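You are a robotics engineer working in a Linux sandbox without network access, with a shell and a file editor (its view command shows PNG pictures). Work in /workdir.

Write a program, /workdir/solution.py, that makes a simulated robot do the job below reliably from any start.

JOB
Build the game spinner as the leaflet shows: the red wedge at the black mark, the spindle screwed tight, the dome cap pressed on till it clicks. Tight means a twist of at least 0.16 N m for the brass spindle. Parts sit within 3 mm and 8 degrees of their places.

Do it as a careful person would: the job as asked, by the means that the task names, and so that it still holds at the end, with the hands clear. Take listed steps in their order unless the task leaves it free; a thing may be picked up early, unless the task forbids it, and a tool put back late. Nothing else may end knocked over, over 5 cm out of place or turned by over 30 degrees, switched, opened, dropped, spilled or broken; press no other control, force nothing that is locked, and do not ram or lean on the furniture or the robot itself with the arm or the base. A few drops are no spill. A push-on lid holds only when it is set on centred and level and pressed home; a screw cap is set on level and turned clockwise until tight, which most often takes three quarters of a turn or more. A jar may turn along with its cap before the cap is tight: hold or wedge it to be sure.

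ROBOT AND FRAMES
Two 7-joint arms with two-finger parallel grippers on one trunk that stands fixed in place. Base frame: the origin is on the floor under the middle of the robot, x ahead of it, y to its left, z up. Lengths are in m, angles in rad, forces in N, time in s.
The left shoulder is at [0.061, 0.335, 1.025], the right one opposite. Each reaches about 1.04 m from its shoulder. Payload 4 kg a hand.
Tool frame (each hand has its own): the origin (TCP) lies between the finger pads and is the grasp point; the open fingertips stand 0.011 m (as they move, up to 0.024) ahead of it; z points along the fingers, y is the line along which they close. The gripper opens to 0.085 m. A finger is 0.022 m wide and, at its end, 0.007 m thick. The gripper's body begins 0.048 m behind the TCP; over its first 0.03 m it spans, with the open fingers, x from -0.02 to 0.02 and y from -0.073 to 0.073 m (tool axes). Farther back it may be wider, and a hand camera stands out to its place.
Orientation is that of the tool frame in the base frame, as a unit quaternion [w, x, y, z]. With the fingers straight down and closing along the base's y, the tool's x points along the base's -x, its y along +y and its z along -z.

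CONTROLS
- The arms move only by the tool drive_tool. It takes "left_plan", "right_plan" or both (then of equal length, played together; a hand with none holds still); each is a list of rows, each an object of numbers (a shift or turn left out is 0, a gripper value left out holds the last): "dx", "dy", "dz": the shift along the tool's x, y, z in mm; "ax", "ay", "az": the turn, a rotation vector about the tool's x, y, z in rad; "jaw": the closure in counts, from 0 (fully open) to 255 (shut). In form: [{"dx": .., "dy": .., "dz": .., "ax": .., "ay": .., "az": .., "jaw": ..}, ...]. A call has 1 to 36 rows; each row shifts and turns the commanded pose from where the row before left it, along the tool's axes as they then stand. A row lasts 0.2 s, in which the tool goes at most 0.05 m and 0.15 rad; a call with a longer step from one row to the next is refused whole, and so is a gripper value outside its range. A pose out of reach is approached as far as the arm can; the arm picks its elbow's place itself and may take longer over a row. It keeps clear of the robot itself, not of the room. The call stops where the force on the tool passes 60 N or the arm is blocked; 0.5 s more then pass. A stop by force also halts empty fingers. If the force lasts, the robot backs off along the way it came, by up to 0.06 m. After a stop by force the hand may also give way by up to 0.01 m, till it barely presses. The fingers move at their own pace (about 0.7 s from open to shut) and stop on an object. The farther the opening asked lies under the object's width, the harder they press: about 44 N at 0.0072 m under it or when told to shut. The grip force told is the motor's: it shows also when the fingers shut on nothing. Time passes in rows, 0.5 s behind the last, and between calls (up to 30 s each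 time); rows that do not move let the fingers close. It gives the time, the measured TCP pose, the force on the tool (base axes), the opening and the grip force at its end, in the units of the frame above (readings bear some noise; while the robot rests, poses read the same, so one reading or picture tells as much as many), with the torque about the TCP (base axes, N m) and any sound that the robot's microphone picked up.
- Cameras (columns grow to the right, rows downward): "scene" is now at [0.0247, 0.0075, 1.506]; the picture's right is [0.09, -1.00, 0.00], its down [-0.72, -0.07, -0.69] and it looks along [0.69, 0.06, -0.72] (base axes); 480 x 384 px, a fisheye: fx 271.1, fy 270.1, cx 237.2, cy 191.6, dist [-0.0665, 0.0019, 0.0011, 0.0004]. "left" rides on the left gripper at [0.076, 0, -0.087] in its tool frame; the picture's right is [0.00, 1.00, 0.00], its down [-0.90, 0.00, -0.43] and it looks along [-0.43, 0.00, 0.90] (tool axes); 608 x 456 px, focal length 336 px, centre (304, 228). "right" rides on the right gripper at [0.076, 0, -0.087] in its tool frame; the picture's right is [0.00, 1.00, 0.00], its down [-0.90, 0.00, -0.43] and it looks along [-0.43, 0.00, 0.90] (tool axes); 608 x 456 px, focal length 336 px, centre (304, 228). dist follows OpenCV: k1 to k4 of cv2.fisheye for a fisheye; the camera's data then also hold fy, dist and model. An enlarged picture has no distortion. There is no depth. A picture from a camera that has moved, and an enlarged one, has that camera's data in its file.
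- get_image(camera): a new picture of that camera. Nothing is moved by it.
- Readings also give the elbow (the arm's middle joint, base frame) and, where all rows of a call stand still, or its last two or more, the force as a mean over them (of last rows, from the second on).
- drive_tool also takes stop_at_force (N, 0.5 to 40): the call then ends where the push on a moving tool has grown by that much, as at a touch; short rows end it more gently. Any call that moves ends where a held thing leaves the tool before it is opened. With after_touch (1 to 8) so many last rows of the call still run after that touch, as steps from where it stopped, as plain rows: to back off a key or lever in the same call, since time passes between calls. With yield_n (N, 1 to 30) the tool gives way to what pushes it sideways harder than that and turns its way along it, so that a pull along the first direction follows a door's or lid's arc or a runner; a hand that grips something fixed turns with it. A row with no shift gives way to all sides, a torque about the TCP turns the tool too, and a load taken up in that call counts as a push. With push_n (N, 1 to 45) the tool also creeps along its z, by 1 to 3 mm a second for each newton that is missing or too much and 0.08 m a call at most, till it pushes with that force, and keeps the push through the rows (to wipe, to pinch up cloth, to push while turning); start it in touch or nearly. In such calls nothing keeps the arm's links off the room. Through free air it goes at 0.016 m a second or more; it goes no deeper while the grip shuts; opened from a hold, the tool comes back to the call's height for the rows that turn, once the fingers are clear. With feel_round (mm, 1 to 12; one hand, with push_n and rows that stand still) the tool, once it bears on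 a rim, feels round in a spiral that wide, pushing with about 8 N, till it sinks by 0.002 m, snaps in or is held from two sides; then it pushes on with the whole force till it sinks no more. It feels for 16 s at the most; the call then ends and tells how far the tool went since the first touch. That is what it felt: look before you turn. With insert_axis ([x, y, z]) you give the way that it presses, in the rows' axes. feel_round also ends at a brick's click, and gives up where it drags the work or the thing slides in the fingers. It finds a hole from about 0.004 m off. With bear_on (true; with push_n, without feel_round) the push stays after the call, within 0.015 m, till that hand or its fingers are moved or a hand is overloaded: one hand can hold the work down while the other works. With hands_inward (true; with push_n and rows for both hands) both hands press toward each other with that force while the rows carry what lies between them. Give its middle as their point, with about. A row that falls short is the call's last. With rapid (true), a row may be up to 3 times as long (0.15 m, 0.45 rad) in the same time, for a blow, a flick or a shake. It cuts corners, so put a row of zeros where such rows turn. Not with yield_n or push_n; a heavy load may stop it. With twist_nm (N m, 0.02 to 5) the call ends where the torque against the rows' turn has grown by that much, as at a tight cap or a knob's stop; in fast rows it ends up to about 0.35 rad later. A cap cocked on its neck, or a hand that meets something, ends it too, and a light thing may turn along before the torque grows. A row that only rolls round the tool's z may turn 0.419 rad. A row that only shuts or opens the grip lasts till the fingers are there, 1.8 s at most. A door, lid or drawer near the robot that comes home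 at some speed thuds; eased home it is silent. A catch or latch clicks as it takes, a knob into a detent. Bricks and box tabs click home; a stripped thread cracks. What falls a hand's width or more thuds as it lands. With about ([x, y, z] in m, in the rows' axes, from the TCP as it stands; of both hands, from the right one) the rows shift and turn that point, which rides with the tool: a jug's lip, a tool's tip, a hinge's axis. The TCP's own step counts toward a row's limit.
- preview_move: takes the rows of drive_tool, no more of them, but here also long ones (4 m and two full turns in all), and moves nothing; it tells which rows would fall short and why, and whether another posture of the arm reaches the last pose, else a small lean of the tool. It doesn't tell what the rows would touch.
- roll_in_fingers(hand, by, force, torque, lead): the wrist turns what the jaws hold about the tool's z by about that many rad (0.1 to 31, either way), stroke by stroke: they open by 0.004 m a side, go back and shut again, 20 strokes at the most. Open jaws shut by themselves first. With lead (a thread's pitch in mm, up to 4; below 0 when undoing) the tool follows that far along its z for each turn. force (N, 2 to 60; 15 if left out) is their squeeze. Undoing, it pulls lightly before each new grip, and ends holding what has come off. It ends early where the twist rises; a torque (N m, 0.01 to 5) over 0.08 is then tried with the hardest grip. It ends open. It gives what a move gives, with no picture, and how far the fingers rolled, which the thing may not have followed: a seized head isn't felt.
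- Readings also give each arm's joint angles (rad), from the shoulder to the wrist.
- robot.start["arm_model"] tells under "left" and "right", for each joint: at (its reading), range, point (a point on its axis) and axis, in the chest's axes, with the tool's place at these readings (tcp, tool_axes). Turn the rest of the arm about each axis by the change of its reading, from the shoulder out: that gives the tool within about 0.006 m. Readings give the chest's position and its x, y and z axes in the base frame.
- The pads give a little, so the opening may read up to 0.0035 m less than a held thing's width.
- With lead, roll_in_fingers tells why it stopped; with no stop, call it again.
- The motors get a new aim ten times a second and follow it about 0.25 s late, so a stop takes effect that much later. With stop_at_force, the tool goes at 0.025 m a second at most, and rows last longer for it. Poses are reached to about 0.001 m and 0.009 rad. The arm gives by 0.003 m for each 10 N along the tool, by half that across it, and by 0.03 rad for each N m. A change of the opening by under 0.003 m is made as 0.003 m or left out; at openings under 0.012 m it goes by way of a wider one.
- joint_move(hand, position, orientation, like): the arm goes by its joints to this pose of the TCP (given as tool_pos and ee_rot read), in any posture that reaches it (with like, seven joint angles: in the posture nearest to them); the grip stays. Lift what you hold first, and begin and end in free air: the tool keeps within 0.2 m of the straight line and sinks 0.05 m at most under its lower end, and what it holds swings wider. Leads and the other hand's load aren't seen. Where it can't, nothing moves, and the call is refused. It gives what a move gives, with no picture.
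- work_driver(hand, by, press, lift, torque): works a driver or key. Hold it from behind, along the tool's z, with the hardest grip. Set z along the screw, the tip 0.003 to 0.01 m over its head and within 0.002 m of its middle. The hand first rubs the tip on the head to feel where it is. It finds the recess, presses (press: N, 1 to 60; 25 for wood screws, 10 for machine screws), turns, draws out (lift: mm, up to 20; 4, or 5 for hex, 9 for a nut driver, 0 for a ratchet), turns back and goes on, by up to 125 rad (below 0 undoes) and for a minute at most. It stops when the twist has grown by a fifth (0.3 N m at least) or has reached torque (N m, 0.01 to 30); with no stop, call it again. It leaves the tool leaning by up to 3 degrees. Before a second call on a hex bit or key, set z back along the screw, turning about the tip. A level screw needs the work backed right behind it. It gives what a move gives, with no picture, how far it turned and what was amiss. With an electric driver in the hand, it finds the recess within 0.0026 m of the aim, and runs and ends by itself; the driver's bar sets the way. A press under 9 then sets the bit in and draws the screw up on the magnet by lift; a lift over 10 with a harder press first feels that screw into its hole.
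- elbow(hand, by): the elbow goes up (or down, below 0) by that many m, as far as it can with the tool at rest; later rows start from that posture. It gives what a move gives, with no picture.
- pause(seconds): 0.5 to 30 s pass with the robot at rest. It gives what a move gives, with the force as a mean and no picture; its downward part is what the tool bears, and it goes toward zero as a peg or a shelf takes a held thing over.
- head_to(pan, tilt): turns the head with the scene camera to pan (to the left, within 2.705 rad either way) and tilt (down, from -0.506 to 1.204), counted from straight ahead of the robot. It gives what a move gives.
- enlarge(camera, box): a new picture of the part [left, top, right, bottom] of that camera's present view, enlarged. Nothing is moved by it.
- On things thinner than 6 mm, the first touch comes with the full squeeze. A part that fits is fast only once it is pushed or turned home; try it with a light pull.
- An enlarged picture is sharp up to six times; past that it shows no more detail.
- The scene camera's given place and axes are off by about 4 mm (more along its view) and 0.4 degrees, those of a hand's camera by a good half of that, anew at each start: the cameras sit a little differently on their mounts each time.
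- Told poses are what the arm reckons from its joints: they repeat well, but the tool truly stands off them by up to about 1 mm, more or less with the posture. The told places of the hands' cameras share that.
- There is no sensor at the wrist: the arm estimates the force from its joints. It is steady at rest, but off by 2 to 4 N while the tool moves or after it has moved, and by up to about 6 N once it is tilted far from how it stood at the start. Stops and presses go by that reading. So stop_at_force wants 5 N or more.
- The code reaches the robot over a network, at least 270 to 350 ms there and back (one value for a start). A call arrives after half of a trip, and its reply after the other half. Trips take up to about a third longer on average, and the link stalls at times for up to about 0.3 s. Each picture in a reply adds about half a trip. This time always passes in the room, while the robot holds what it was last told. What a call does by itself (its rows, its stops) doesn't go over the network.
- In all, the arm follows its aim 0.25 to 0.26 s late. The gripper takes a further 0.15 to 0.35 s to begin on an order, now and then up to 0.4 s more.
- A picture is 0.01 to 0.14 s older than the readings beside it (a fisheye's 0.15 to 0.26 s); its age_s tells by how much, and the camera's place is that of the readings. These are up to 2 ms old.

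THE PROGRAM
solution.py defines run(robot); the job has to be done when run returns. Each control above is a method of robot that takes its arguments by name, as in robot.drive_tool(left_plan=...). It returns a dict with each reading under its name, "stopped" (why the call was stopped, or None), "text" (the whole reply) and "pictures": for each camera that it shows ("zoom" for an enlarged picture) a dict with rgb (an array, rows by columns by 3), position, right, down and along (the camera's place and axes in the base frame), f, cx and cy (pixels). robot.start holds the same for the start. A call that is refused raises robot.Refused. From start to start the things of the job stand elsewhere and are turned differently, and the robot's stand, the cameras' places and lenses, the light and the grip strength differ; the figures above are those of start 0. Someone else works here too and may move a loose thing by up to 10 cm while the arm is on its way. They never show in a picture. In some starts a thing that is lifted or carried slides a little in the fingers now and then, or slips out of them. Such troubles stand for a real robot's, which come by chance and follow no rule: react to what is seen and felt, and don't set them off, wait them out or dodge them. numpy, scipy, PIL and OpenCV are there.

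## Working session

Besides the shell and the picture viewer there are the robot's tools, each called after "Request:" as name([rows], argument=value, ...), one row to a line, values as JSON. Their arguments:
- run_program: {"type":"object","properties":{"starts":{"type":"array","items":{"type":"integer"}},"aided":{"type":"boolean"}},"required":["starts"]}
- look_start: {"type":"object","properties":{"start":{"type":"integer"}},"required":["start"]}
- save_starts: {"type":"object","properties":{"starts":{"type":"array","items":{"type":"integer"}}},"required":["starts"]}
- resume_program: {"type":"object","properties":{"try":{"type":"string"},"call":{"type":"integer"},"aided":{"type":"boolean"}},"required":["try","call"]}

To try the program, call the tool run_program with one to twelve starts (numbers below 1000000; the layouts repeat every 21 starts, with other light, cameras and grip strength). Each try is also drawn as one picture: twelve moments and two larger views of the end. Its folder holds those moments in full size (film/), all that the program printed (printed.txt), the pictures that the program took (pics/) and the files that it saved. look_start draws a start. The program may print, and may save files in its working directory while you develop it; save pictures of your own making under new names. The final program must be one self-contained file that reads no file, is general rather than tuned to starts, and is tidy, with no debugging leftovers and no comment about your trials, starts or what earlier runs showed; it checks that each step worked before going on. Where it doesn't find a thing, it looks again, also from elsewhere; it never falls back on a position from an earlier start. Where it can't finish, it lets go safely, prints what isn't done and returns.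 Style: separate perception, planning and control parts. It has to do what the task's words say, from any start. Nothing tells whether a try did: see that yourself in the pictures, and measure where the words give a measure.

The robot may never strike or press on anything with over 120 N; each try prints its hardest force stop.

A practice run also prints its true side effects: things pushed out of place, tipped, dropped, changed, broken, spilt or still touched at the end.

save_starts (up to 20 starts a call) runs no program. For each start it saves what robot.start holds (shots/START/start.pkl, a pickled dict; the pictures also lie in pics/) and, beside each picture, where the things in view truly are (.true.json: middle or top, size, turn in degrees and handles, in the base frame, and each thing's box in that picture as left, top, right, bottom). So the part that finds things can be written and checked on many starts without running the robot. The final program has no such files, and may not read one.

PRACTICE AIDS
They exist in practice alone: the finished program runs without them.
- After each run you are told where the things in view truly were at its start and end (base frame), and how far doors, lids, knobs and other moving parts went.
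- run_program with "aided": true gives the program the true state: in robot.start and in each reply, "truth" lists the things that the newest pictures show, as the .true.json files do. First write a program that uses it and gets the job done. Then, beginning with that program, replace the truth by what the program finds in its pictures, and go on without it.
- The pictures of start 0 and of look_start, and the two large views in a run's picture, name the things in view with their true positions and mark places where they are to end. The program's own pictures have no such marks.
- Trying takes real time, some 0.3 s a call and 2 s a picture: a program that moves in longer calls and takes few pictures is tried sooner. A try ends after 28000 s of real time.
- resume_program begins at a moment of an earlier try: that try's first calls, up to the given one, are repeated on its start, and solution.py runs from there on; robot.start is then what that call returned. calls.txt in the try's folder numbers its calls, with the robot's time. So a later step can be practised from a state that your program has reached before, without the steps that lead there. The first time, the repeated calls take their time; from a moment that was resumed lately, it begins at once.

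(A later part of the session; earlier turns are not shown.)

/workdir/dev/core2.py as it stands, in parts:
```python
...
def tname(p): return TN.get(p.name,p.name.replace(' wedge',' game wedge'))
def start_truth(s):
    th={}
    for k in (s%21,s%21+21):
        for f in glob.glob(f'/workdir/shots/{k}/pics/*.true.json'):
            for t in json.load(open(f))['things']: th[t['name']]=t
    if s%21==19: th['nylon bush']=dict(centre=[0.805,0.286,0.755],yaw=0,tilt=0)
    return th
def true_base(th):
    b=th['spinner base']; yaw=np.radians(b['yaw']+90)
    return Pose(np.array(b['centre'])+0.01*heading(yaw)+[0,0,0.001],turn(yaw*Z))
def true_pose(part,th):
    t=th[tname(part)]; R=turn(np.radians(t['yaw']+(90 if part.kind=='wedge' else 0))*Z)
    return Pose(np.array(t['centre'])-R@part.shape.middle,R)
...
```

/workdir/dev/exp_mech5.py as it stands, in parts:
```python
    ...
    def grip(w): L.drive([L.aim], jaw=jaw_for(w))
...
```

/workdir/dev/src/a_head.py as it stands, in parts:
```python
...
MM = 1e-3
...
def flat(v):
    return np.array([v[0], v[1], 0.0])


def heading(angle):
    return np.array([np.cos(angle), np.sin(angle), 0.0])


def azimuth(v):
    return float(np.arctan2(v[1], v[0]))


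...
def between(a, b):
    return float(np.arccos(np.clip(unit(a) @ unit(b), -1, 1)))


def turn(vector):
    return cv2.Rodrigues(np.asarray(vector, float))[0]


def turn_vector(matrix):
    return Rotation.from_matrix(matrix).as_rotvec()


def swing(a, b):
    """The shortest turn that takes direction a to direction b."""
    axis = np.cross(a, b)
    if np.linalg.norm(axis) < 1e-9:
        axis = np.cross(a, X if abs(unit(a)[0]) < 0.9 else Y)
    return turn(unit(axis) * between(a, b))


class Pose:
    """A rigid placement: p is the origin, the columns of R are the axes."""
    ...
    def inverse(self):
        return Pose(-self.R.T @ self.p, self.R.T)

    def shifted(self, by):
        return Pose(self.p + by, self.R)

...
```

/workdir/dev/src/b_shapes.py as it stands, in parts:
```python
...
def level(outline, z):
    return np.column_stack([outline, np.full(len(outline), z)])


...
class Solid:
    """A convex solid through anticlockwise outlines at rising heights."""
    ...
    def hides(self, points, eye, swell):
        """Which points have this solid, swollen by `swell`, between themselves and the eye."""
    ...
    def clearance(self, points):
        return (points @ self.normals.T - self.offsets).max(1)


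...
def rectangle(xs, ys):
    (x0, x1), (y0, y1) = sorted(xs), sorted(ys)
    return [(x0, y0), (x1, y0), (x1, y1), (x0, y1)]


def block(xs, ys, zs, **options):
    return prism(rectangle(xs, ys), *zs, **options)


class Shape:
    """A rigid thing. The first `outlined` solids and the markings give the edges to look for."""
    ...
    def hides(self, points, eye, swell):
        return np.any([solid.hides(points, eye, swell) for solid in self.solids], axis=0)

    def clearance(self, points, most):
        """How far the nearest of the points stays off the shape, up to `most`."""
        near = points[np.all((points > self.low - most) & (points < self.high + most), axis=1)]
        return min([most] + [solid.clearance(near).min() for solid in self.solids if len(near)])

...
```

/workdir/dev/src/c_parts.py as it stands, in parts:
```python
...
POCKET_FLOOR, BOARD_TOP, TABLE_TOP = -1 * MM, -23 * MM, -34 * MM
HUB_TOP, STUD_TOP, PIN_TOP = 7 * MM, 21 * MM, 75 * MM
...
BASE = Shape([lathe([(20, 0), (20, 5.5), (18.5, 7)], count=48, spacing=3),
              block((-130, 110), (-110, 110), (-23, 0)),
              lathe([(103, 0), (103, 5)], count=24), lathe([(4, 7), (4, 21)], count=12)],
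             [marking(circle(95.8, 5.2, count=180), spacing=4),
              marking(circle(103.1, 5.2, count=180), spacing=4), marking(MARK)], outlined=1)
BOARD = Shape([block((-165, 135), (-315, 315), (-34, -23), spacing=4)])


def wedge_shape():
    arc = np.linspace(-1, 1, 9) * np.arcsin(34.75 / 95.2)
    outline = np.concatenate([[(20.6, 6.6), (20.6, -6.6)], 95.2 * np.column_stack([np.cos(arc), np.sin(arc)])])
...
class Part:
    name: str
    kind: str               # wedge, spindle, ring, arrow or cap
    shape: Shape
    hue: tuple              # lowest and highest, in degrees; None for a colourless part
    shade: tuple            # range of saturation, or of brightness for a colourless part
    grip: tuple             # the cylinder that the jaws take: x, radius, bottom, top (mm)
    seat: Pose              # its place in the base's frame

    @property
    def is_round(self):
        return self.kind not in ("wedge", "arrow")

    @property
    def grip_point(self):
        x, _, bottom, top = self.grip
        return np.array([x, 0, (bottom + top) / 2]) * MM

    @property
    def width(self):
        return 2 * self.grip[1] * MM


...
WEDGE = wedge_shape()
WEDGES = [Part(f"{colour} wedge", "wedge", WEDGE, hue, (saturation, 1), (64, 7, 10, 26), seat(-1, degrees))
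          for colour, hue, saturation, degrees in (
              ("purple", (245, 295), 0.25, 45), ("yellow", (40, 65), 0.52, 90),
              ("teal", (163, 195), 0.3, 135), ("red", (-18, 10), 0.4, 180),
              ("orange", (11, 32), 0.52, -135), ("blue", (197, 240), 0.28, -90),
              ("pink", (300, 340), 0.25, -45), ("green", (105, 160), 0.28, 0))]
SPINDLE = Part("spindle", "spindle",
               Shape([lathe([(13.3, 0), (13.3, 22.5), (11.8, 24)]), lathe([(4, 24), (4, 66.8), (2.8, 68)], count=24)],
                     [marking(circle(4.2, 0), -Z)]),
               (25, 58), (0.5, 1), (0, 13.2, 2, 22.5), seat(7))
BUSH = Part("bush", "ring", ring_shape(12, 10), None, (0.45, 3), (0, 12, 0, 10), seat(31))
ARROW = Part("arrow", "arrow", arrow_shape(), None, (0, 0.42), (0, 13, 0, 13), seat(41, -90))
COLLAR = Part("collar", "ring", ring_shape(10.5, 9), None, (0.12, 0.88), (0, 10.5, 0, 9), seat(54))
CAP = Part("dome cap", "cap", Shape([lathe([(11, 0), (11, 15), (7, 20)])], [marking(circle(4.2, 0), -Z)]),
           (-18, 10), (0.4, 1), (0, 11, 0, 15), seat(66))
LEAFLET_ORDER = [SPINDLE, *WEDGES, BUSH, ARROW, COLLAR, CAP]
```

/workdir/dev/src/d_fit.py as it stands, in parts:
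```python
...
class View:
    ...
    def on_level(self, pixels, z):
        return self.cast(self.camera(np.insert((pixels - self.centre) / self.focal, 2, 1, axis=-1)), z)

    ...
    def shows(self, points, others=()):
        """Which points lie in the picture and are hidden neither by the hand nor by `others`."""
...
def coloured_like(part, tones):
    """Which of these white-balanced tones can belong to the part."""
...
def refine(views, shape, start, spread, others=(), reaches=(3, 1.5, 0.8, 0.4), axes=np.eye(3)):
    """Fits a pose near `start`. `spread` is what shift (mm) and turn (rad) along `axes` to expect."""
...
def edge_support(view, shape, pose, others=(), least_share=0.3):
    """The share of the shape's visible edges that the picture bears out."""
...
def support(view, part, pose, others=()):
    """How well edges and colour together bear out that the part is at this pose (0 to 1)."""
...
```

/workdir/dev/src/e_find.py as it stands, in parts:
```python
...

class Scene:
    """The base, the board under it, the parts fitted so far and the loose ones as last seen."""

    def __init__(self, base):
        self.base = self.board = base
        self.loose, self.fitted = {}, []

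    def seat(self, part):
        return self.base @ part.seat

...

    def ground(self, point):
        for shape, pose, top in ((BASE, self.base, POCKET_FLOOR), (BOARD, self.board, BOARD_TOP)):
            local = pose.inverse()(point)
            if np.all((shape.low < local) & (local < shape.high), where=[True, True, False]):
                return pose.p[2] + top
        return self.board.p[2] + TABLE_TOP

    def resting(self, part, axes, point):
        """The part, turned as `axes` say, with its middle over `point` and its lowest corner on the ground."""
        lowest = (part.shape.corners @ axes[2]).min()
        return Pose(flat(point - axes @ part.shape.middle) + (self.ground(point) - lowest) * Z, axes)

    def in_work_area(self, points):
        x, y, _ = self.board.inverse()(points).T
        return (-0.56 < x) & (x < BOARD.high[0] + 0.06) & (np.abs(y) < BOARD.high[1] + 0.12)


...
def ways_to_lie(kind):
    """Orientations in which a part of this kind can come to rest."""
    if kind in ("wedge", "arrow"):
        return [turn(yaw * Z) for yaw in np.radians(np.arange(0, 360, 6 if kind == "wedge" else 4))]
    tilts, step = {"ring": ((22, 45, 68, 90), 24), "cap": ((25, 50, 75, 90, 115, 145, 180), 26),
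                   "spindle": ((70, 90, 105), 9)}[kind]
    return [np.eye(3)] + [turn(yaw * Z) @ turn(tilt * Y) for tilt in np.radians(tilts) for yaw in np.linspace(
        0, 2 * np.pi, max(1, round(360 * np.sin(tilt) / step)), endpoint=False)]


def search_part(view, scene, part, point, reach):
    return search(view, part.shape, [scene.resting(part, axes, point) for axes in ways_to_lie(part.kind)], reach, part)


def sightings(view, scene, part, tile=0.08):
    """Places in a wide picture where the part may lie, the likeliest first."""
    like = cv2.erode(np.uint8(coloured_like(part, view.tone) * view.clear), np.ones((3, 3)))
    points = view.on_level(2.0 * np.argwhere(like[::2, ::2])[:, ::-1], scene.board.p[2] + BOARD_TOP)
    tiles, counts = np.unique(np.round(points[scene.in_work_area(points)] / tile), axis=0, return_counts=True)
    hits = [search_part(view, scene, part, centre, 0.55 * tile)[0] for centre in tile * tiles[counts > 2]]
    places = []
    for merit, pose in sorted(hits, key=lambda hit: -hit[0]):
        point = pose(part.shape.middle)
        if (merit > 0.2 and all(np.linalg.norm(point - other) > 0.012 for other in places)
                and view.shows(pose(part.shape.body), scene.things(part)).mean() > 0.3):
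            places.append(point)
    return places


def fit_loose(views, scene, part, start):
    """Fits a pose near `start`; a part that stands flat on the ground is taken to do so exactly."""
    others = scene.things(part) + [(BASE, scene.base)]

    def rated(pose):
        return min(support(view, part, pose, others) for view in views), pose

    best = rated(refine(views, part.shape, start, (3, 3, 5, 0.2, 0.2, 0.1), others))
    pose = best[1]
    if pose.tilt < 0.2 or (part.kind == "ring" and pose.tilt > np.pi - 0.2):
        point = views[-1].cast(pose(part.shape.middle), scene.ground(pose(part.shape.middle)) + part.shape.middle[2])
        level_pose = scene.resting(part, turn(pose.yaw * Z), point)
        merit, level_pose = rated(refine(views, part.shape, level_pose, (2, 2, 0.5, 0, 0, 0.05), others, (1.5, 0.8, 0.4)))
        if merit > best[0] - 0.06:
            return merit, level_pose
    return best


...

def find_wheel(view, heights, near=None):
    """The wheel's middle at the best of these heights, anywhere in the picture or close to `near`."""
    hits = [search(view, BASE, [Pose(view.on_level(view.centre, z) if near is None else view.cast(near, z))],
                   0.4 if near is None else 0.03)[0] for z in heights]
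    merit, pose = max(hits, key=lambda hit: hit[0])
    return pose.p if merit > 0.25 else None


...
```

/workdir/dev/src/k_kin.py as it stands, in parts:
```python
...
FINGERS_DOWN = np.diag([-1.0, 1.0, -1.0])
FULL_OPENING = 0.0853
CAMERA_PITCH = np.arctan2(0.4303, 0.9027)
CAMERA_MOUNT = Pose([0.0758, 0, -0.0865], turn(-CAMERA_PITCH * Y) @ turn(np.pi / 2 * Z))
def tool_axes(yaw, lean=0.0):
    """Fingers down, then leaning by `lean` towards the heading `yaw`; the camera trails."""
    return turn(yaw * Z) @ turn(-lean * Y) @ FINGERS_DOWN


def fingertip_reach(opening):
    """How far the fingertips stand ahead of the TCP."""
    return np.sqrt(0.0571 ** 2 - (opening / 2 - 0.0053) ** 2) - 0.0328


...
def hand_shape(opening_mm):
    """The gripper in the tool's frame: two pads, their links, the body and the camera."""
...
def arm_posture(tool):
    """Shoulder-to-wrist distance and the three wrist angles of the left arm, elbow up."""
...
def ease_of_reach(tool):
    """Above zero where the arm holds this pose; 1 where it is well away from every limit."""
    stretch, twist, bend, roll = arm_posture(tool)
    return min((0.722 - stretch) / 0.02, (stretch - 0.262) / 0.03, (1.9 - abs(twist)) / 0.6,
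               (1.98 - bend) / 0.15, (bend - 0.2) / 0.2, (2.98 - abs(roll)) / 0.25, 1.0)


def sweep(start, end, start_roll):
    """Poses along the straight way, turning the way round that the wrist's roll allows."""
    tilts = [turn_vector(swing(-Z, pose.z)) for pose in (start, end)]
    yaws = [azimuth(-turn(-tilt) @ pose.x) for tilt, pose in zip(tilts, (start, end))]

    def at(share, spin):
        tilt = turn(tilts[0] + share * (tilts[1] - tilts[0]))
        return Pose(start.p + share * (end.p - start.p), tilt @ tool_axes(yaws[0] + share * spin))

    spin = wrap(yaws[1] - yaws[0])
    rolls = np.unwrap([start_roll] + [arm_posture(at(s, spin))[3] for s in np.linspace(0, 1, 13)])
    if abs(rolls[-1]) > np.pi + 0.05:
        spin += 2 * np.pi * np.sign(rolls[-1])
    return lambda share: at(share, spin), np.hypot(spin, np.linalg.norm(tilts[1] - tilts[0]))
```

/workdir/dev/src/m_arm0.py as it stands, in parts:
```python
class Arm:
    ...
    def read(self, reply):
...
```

View /workdir/dev/m.png

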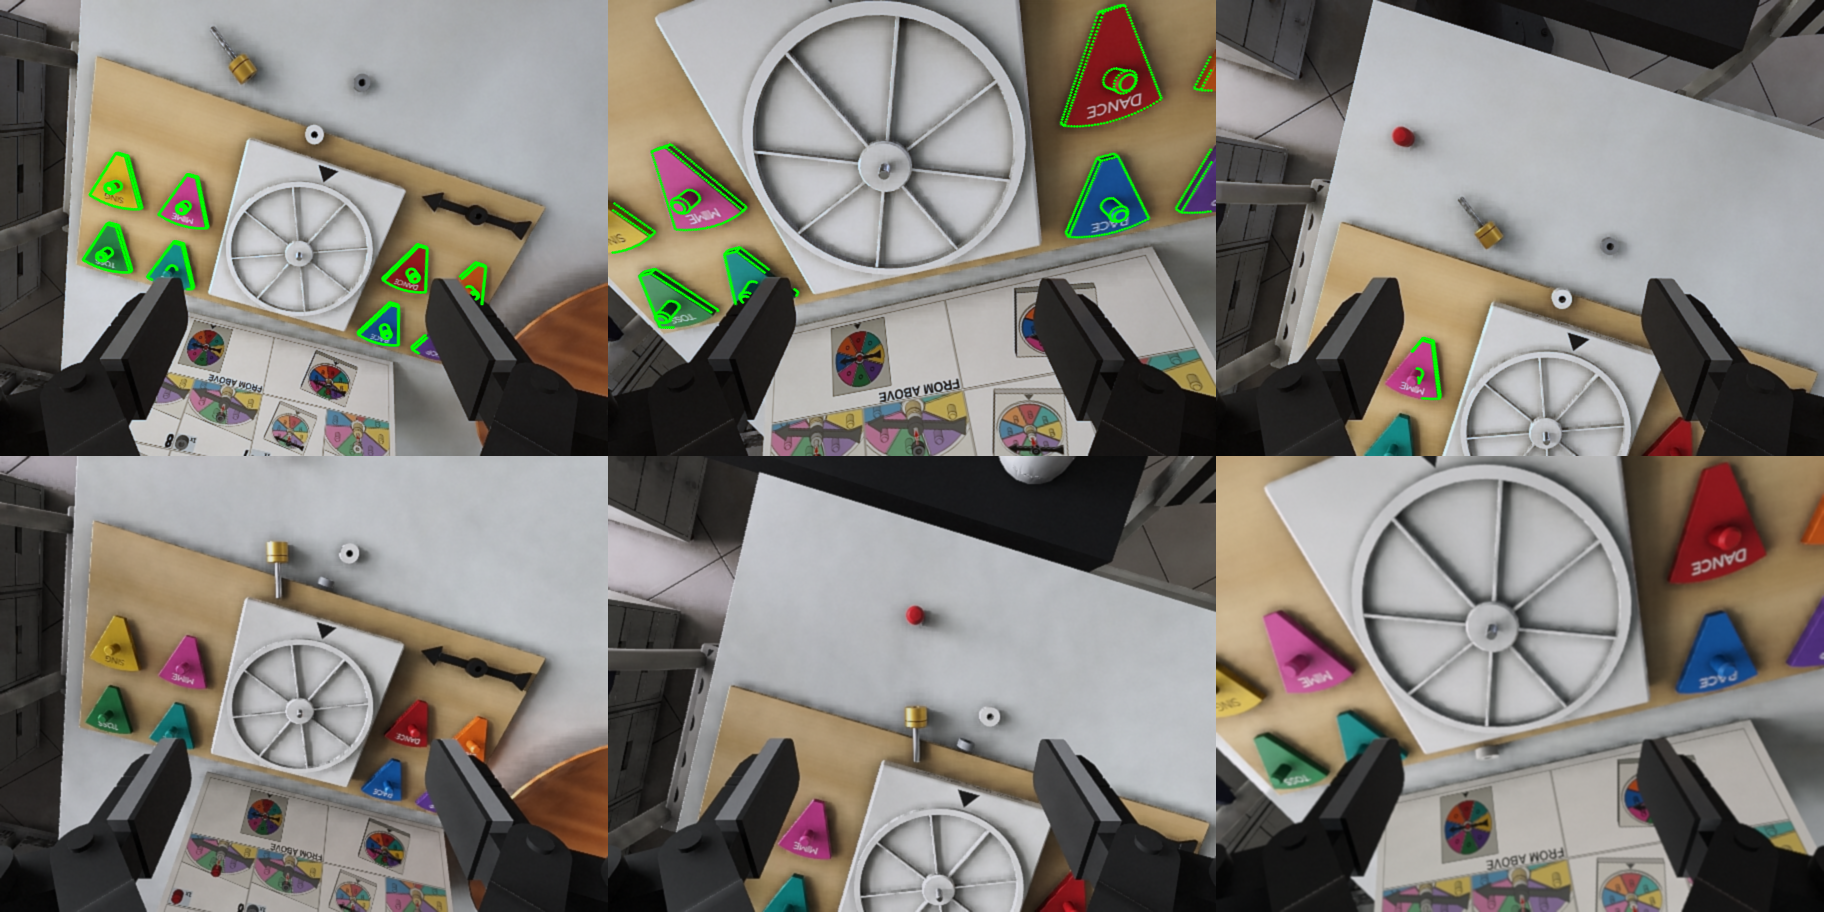

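```bash
cd /workdir/dev; python3 - <<'EOF'
s=open('src/k_kin.py').read()
a=s.index('def sweep')
s=s[:a]+'''def sweep(start, end, step, start_roll=None):
    """Poses along the straight way, turning the way round that the wrist's roll allows."""
    tilts = [turn_vector(swing(-Z, pose.z)) for pose in (start, end)]
    yaws = [azimuth(-turn(-tilt) @ pose.x) for tilt, pose in zip(tilts, (start, end))]
    spin = wrap(yaws[1] - yaws[0])

    def at(share):
        tilt = turn(tilts[0] + share * (tilts[1] - tilts[0]))
        return Pose(start.p + share * (end.p - start.p), tilt @ tool_axes(yaws[0] + share * spin))

    if start_roll is not None:
        roll = np.unwrap([start_roll] + [arm_posture(at(share))[3] for share in np.linspace(0, 1, 13)])[-1]
        if abs(roll) > np.pi + 0.05:
            spin += 2 * np.pi * np.sign(roll)
    angle = np.hypot(spin, np.linalg.norm(tilts[1] - tilts[0]))
    count = int(np.ceil(max(np.linalg.norm(end.p - start.p) / step, angle / 0.13, 1)))
    return [at(share) for share in np.arange(1, count + 1) / count]
'''
open('src/k_kin.py','w').write(s)

s=open('src/c_parts.py').read()
s=s.replace('''BOARD = Shape([block((-165, 135), (-315, 315), (-34, -23), spacing=4)])
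''','''BOARD = Shape([block((-165, 135), (-315, 315), (-34, -23), spacing=4)])
TABLE = Shape([block((-900, 900), (-900, 900), (-200, -34), spacing=900)])
LEAFLET_ROOM = Shape([Solid([level(rectangle((153, 500), (-260, 260)), -34),
                             level(rectangle((300, 500), (-260, 260)), 280)], spacing=20)])
''')
s=s.replace('''    seat: Pose              # its place in the base's frame
''','''    seat: Pose              # its place in the base's frame
    entry: float = PIN_TOP  # the height at which it begins to engage
    travel: float = 0.0     # how far it stands above its seat until it is screwed or pressed home
''')
s=s.replace('''seat(-1, degrees))''','''seat(-1, degrees), HUB_TOP)''').replace('''(0, 13.2, 2, 22.5), seat(7))''','''(0, 13.3, 2, 22.5), seat(7), STUD_TOP, 8 * MM)''').replace('seat(66))','seat(66), travel=1.5 * MM)')
s=s.replace('''    @property
    def grip_point(self):
        x, _, bottom, top = self.grip
        return np.array([x, 0, (bottom + top) / 2]) * MM
''','''    @property
    def grip_point(self):
        x, _, bottom, top = self.grip
        return np.array([x, 0, (bottom + top) / 2]) * MM

    @property
    def gape(self):
        """The opening with which the jaws come and go."""
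        return self.width + 12 * MM
''')
open('src/c_parts.py','w').write(s)

s=open('src/e_find.py').read()
a=s.index('def sightings'); b=s.index('def fit_loose')
s=s[:a]+'''def sightings(view, scene, part, near, on_base, tile=0.08):
    """Points in a wide picture at which the part may lie: plain ones at once, then the faint ones."""
    like = cv2.erode(np.uint8(coloured_like(part, view.tone) * view.clear), np.ones((3, 3)))
    points = view.on_level(2.0 * np.argwhere(like[::2, ::2])[:, ::-1], scene.board.p[2] + BOARD_TOP)
    tiles, counts = np.unique(np.round(points[scene.in_work_area(points)] / tile), axis=0, return_counts=True)
    others, faint = scene.things(part), []
    for centre in sorted(tile * tiles[counts > 2], key=lambda centre: np.linalg.norm(flat(centre - near))):
        merit, pose = search_part(view, scene, part, centre, 0.55 * tile)[0]
        point = pose(part.shape.middle)
        if (scene.in_work_area(point) and view.shows(pose(part.shape.body), others).mean() > 0.3
                and (on_base or not scene.over(BASE, scene.base, point))):
            if merit > 0.45:
                yield point
            elif merit > 0.17:
                faint.append((merit, point))
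    yield from (point for _, point in sorted(faint, key=lambda hit: -hit[0])[:3])


'''+s[b:]
s=s.replace('''    def ground(self, point):
        for shape, pose, top in ((BASE, self.base, POCKET_FLOOR), (BOARD, self.board, BOARD_TOP)):
            local = pose.inverse()(point)
            if np.all((shape.low < local) & (local < shape.high), where=[True, True, False]):
                return pose.p[2] + top
''','''    @staticmethod
    def over(shape, pose, point):
        local = pose.inverse()(point)
        return bool(np.all(((shape.low < local) & (local < shape.high))[:2]))

    def ground(self, point):
        for shape, pose, top in ((BASE, self.base, POCKET_FLOOR), (BOARD, self.board, BOARD_TOP)):
            if self.over(shape, pose, point):
                return pose.p[2] + top
''')
s=s.replace("np.arange(0, 360, 6 if kind == \"wedge\" else 4)","np.arange(0, 360, 6)")
s=s.replace('''def find_wheel(''','''def fit_again(view, scene, part, pose):
    """The part's pose in a fresh picture, if it is still about where it was; else None."""
    others = scene.things(part) + [(BASE, scene.base)]
    pose = refine([view], part.shape, pose, (3, 3, 0.3, 0.005, 0.005, 0 if part.is_round and pose.tilt < 0.1 else 0.04), others)
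    return pose if support(view, part, pose, others) > BORNE_OUT else None


def fit_held(view, part, held):
    """The part's pose in the tool's frame, which may have changed from `held`; None if it is not seen."""
    def rated(start):
        spread = 2, 0.4, 1, 0.01, 0.06, 0 if part.is_round else 0.06
        pose = refine([view], part.shape, view.tool @ start, spread, axes=view.tool.R)
        return edge_support(view, part.shape, pose), view.tool.inverse() @ pose

    fits = [rated(held)]
    if fits[0][0] < 0.7:
        pivot = held(part.grip_point)
        twists = [0 * Y, 0.25 * Y, -0.25 * Y, 0.5 * Y, -0.5 * Y] + ([] if part.is_round else [0.2 * held.z, -0.2 * held.z])
        starts = [held.turned(turn(twist), pivot).shifted(shift * MM) for twist in twists
                  for shift in (0 * Z, 4 * Z, 8 * Z, -4 * Z, 4 * X, -4 * X)]
        fits += [(merit - 0.08, pose) for merit, pose in map(rated, starts[1:])]
    merit, pose = max(fits, key=lambda fit: fit[0])
    return pose if merit > 0.4 else None


def fit_base(view, scene, hidden_by=()):
    """The base's pose in a fresh picture, if it is still about where it was; else None."""
    others = scene.things() + list(hidden_by)
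    pose = refine([view], BASE, scene.base, (2, 2, 0.2, 0, 0, 0.006), others, (2.5, 1.2, 0.6))
    return pose if edge_support(view, BASE, pose, others, 0.1) > 0.5 else None


def find_wheel(''')
s=s.replace('''class Scene:''','''BORNE_OUT = 0.5     # the least support at which a fit is believed


class Scene:''')
open('src/e_find.py','w').write(s)
EOF
cat > src/f_plan.py <<'EOF'


# --------------------------------------------------------------------------------------
# Planning: where to look from, how to take a part, where to put it, and the way there
# --------------------------------------------------------------------------------------

YAWS = np.radians(np.arange(0, 360, 15))


def obstacles(scene, but=None):
    """All that the hand has to keep off. A part behind the board shows that the leaflet stands behind it."""
    backs = [(scene.board.inverse() @ pose)(shape.corners)[:, 0].max() for shape, pose in scene.things()]
    leaflet = scene.board @ Pose(np.clip(max(backs, default=0) + 2 * MM - LEAFLET_ROOM.low[0], 0, 0.03) * X)
    return [(TABLE, scene.board), (BOARD, scene.board), (BASE, scene.base), (LEAFLET_ROOM, leaflet)] + scene.things(but)


def keeps_off(shape, pose, things, margin):
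    for other, place in things:
        if np.linalg.norm(pose(shape.middle) - place(other.middle)) < shape.radius + other.radius + margin:
            relative = place.inverse() @ pose
            if (other.clearance(relative(shape.points), margin) < margin
                    or shape.clearance(relative.inverse()(other.points), margin) < margin):
                return False
    return True


def hand(opening):
    return hand_shape(round(opening / MM))


def viewpoint(scene, point, distance, yaw, slant=0.3, away_from=None):
    """A tool pose that has `point` in the clear upper part of the picture, as near as may be to
    looking towards the heading `yaw`, `slant` off straight down."""
    things = obstacles(scene)
    tall = [(shape, pose) for shape, pose in things[2:] if shape.clearance(pose.inverse()([point]), 0.01) >= 0.01]
    options = [(0.2 * abs(turn_by) + abs(lean) + 4 * back, yaw + turn_by, slant + lean, distance + back)
               for turn_by in wrap(YAWS) for lean in np.arange(-0.45, 0.5, 0.15) for back in (0, 0.04, 0.08)]
    for _, yaw, slant, distance in sorted(options):
        axes = tool_axes(yaw, slant - CAMERA_PITCH + 0.17)
        eye = point - distance * (np.sin(slant) * heading(yaw) - np.cos(slant) * Z)
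        tool = Pose(eye - axes @ CAMERA_MOUNT.p, axes)
        if ((away_from is None or np.linalg.norm(eye - away_from) > 0.06) and ease_of_reach(tool) > 0.4
                and not any(shape.hides(pose.inverse()([point]), pose.inverse()(eye), 6 * MM)[0] for shape, pose in tall)
                and all(keeps_off(hand(opening), tool, things, 0.02) for opening in (0.02, FULL_OPENING))):
            return tool
    return None


def route(scene, start, goal, roll, opening, part=None, held=None):
    """Straight up, across at the lowest height that clears everything, and straight down."""
    things = obstacles(scene, part)
    bodies = [(hand(opening), Pose())] + ([(part.shape, held)] if part else [])
    for height in min(start.p[2], goal.p[2]) + np.arange(0, 0.2, 0.012):
        first, last = (pose.shifted(max(0, height - pose.p[2]) * Z) for pose in (start, goal))
        if all(keeps_off(shape, tool @ place, things, 0.012)
               for tool in [first] + sweep(first, last, 0.012, roll) for shape, place in bodies):
            break
    return first, last


@lru_cache(maxsize=None)
def holds(part):
    """Ways for the pads to lie on the part: (cost, lean, the part's pose in the tool's frame)."""
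    _, _, bottom, top = part.grip
    tip, result = fingertip_reach(part.width), []
    line = part.grip_point + np.linspace(-0.5, 0.5, 15)[:, None] * (top - bottom) * MM * Z
    for lean in np.radians([0, 7, -7, 14, -14, 21, -21, 30, -30, 40, -40, 50, -50, 60, -60, 68, -68, 90, -90]):
        axes = turn(lean * Y) @ FINGERS_DOWN
        for aside in np.array([0, 3, -3, 6, -6]) * MM:
            for depth in np.array([10, 8, 6.5, 5, 4, 3, 2, 1]) * MM:
                held = Pose([aside, 0, tip - depth] - axes @ part.grip_point, axes)
                x, _, z = held(line).T
                cover = np.clip(np.minimum(11 * MM - np.abs(x), tip - z) / (3 * MM), 0, 1).mean()
                if cover > 0.4:
                    result.append((1 - cover + 30 * abs(aside), lean, held))
    return result


def within_reach(tool, ease):
    return tool.z[2] < -0.3 and ease_of_reach(tool) > ease and ease_of_reach(tool.shifted(0.05 * Z)) > 0


def has_room(part, pose, held, things, margin=1.3 * MM):
    """Whether the hand, shut on the part and open around it, stays off everything else."""
    tool = pose @ held.inverse()
    return (keeps_off(hand(part.width), tool, things, margin)
            and keeps_off(hand(part.gape), tool, things + [(part.shape, pose)], margin))


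def spun(part, pose):
    """The poses that differ from this one only by a turn about the part's grip."""
    return [pose.turned(turn(yaw * pose.z), pose(part.grip_point)) for yaw in YAWS]


def free_spots(scene, part, near):
    """Bare places on the table in front of the board, the nearest first."""
    spots = scene.board([(x, y, TABLE_TOP) for x in (-0.24, -0.3) for y in np.arange(-0.2, 0.26, 0.075)])
    return sorted((spot for spot in spots if all(
        np.linalg.norm(flat(spot - pose(shape.middle))) > shape.radius + part.shape.radius + 0.03
        for shape, pose in scene.things(part))), key=lambda spot: np.linalg.norm(spot - near))[:6]


def find_place(part, held, goals, things, ease):
    """The first of the goals at which the hand can put the part down; round parts may be spun."""
    for goal in goals:
        options = spun(part, goal) if part.is_round else [goal]
        if has_room(part, goal, held, things[:1]) or (part.is_round and goal.tilt > 0.1):
            ranked = sorted(((-ease_of_reach(pose @ held.inverse()), index) for index, pose in enumerate(options)))
            for pose in (options[index] for _, index in ranked):
                if within_reach(pose @ held.inverse(), ease) and has_room(part, pose, held, things):
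                    return pose
    return None


@dataclass
class Transfer:
    source: Pose        # the part where it lies
    held: Pose          # the part in the tool's frame
    goal: Pose          # the part where it is let go
    seating: bool       # whether that is its seat, or only a stop on the table


def plan_transfer(scene, part, pose):
    """Takes the part to its seat if one grip will do; else stands it up, or lays it down where it can be stood up."""
    things = obstacles(scene, part)
    sides = [pose] + ([pose.turned(turn(np.pi * pose.x), pose(part.shape.middle))] if part.kind == "ring" else [])
    spots = free_spots(scene, part, pose.p)
    stages = [(True, 0.55, [scene.seat(part).shifted(part.travel * Z)]),
              (False, 1.25, [scene.resting(part, turn(yaw * Z), spot) for spot in spots
                             for yaw in ([0] if part.is_round else YAWS[::6])])]
    if part.is_round:
        stages.append((False, 1.6, [scene.resting(part, turn(side * X), spot) for spot in spots for side in (np.pi / 2, -np.pi / 2)]))
    for seating, most_lean, goals in stages:
        options = []
        for source in sides:
            for turned in spun(part, source):
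                for cost, lean, held in holds(part):
                    slope = np.arccos(np.clip(-turned.R[2] @ held.R[2], -1, 1))
                    if abs(lean) < most_lean and slope < 1.2:
                        options.append((cost + slope ** 2 + 1.5 * (lean ** 2 if most_lean < 1.5 else 0), source, turned, held))
        options.sort(key=lambda option: option[0])
        for ease in (0.5, 0.05):
            reach, places = {}, {}
            for _, source, turned, held in options:
                key = turned, held.R.tobytes()
                if key not in reach:
                    reach[key] = within_reach(turned @ held.inverse(), ease)
                if not reach[key] or places.get(held, True) is None:
                    continue
                if not part.is_round:
                    turned, held = source, held @ turned.inverse() @ source
                if has_room(part, turned, held, things):
                    places[held] = find_place(part, held, goals, things, ease)
                    if places[held]:
                        return Transfer(turned, held, places[held], seating)
    return None
EOF
cat > t_plan.py <<'EOF'
from core2 import *
import time,pickle
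def tpose(part,th):
    t=th[tname(part)]
    if t['tilt']==0 or not part.is_round: return true_pose(part,th)
    return None
for s in range(21):
    th=start_truth(s); scene=Scene(true_base(th))
    for p in LEAFLET_ORDER:
        if tname(p) in th and tpose(p,th): scene.loose[p]=tpose(p,th)
    o=[]; T=time.time()
    for p in LEAFLET_ORDER:
        if p in scene.loose:
            tr=plan_transfer(scene,p,scene.loose[p])
            if tr is None: o.append(p.name[:4]+' NONE')
            else:
                a=tr.source@tr.held.inverse(); b=tr.goal@tr.held.inverse()
                o.append('%s %s%d/%d'%(p.name[:2],'' if tr.seating else '!',np.degrees(between(a.z,-Z)).round(),np.degrees(between(b.z,-Z)).round()))
            del scene.loose[p]
        scene.fitted.append(p)
    print(s,' '.join(o),round(time.time()-T,1))
EOF
python3 t_plan.py
```

```text
0 sp 0/0 pu 21/21 ye 0/0 te 14/14 re 0/0 or 0/0 bl 14/14 pi 0/0 gr 14/14 ar 0/0 co 0/0 do 0/0 4.4
1 pu 0/0 ye 0/0 te 0/0 re 0/0 or 0/0 bl 0/0 pi 0/0 gr 0/0 bu 0/0 ar 0/0 co 14/14 do 7/7 4.5
2 pu 14/14 ye 0/0 te 7/7 re 0/0 or 0/0 bl 7/7 pi 0/0 gr 7/7 bu 0/0 ar 0/0 co 0/0 do 0/0 4.9
3 pu 7/7 ye 0/0 te 0/0 re 0/0 or 0/0 bl 7/7 pi 0/0 gr 7/7 bu 0/0 ar 0/0 co 0/0 do 0/0 4.7
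4 pu 7/7 ye 0/0 te 0/0 re 0/0 or 0/0 bl 0/0 pi 0/0 gr 0/0 bu 0/0 ar 0/0 co 7/7 do 7/7 4.4
5 pu 14/14 ye 0/0 te 0/0 re 0/0 or 0/0 bl 7/7 pi 0/0 gr 7/7 bu 0/0 ar 0/0 co 0/0 do 0/0 4.6
6 pu 14/14 ye 0/0 te 7/7 re 0/0 or 0/0 bl 7/7 pi 0/0 gr 7/7 bu 0/0 ar 0/0 co 0/0 do 0/0 4.6
7 pu 14/14 ye 0/0 te 7/7 re 0/0 or 0/0 bl 7/7 pi 0/0 gr 7/7 bu 0/0 ar 0/0 co 0/0 do 0/0 4.4
8 pu 14/14 ye 0/0 te 7/7 re 0/0 or 0/0 bl 7/7 pi 0/0 gr 14/14 ar 0/0 co 0/0 do 0/0 4.0
9 pu 0/0 ye 0/0 te 0/0 re 0/0 or 0/0 bl 0/0 pi 0/0 gr 0/0 bu 0/0 ar 0/0 co 0/0 do 7/7 4.5
10 pu 14/14 ye 0/0 te 0/0 re 0/0 or 0/0 bl 7/7 pi 0/0 gr 7/7 bu 0/0 ar 0/0 co 0/0 do 0/0 4.6
11 pu 30/30 ye 0/0 te 14/14 re 0/0 or 0/0 bl 14/14 pi 0/0 gr 14/14 bu 0/0 ar 0/0 co 0/0 do 0/0 4.8
12 pu 14/14 ye 0/0 te 0/0 re 0/0 or 0/0 bl 7/7 pi 0/0 gr 7/7 ar 0/0 co 0/0 do 7/7 4.4
13 pu 7/7 ye 0/0 te 0/0 re 0/0 or 0/0 bl 0/0 pi 0/0 gr 7/7 bu 7/7 ar 0/0 co 0/0 do 7/7 4.4
14 pu 21/21 ye 0/0 te 14/14 re 0/0 or 0/0 bl 14/14 pi 0/0 gr 14/14 bu 0/0 ar 0/0 co 0/0 do 0/0 4.5
15 pu 14/14 ye 0/0 te 0/0 re 0/0 or 0/0 bl 7/7 pi 0/0 gr 7/7 bu 0/0 ar 0/0 co 0/0 do 0/0 4.9
16 pu 0/0 ye 0/0 te 0/0 re 0/0 or 0/0 bl 0/0 pi 0/0 gr 0/0 bu 0/0 ar 0/0 do 7/7 4.3
17 pu 21/21 ye 0/0 te 14/14 re 0/0 or 0/0 bl 14/14 pi 0/0 gr 14/14 ar 0/0 co 0/0 do 0/0 4.4
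18 pu 14/14 ye 0/0 te 7/7 re 0/0 or 0/0 bl 7/7 pi 0/0 gr 7/7 bu 0/0 ar 0/0 co 7/7 do 0/0 4.7
19 pu 14/14 ye 0/0 te 0/0 re 0/0 or 0/0 bl 7/7 pi 0/0 gr 7/7 bu 14/14 ar 0/0 co 0/0 do 0/0 4.8
20 pu 21/21 ye 0/0 te 14/14 re 0/0 or 7/7 bl 14/14 pi 7/7 gr 21/21 bu 0/0 ar 0/0 co 0/0 do 0/0 4.9
```

```bash
cd /workdir/dev; cat > t_plan2.py <<'EOF'
from core2 import *
import time,pickle
th=start_truth(11); 
def desc(tr):
    if tr is None: return 'NONE'
    a=tr.source@tr.held.inverse(); b=tr.goal@tr.held.inverse()
    return '%s%d/%d'%('S' if tr.seating else ('U' if tr.goal.tilt<0.1 else 'L'),np.degrees(between(a.z,-Z)).round(),np.degrees(between(b.z,-Z)).round())
scene=Scene(true_base(th))
for p in WEDGES+[ARROW]: scene.loose[p]=true_pose(p,th)
for xy in ((0.3,0.12),(0.32,0.35),(0.42,0.2),(0.5,0.4),(0.52,0.1),(0.4,0.6)):
    o=[];T=time.time()
    for az in range(0,360,45):
        pose=scene.resting(SPINDLE,turn(np.radians(az)*Z)@turn(np.pi/2*Y),np.array([*xy,0.75]))
        tr=plan_transfer(scene,SPINDLE,pose); o.append(desc(tr))
    print(xy,o,round((time.time()-T)/8,1))
print(tr.held.p*1e3,tr.held(SPINDLE.grip_point)*1e3)
scene.fitted=[SPINDLE]
for part,R,x in ((COLLAR,turn(np.pi/2*Y),-0.1697),(CAP,turn(np.pi*Y),-0.3),(CAP,turn(np.pi/2*Y),-0.3),(CAP,turn(np.pi/2*X),-0.3),(BUSH,turn(np.pi/2*X),-0.3),(BUSH,turn(-0.77*Y),-0.172),(BUSH,turn(0.68*Y),0.143)):
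    T=time.time(); pose=scene.resting(part,scene.board.R@R,scene.board([x,0,0])); scene.loose[part]=pose
    tr=plan_transfer(scene,part,pose); del scene.loose[part]
    print(part.name,desc(tr),tr and tr.held(part.grip_point)*1e3,round(time.time()-T,1))
EOF
python3 t_plan2.py
```

```text
(0.3, 0.12) ['S61/30', 'S61/30', 'U33/60', 'L0/0', 'U33/60', 'S61/30', 'S61/30', 'S61/30'] 0.3
(0.32, 0.35) ['S61/30', 'S61/30', 'S61/30', 'U26/68', 'L15/15', 'U26/68', 'S61/30', 'S61/30'] 0.2
(0.42, 0.2) ['S61/30', 'S60/30', 'S61/30', 'U26/68', 'U26/68', 'S61/30', 'S60/30', 'S61/30'] 0.2
(0.5, 0.4) ['U30/60', 'U50/40', 'S60/30', 'S61/30', 'U26/68', 'U30/60', 'S60/30', 'S60/30'] 0.2
(0.52, 0.1) ['U40/50', 'S60/30', 'U26/68', 'L15/15', 'NONE', 'U26/68', 'S61/30', 'U40/50'] 0.4
(0.4, 0.6) ['S60/30', 'U50/40', 'S60/30', 'S60/30', 'U33/60', 'U26/68', 'S61/30', 'S60/30'] 0.2
[ 3.125  0.    24.346] [-3.     0.    13.737]
collar NONE None 1.8
dome cap NONE None 0.4
dome cap U30/60 [-6.     0.    23.015] 0.6
dome cap U30/60 [-6.     0.    23.015] 0.8
bush S61/30 [-6.     0.    22.906] 0.3
bush S23/30 [ 0.     0.    22.906] 0.3
bush L29/22 [-6.     0.    19.906] 1.9
```

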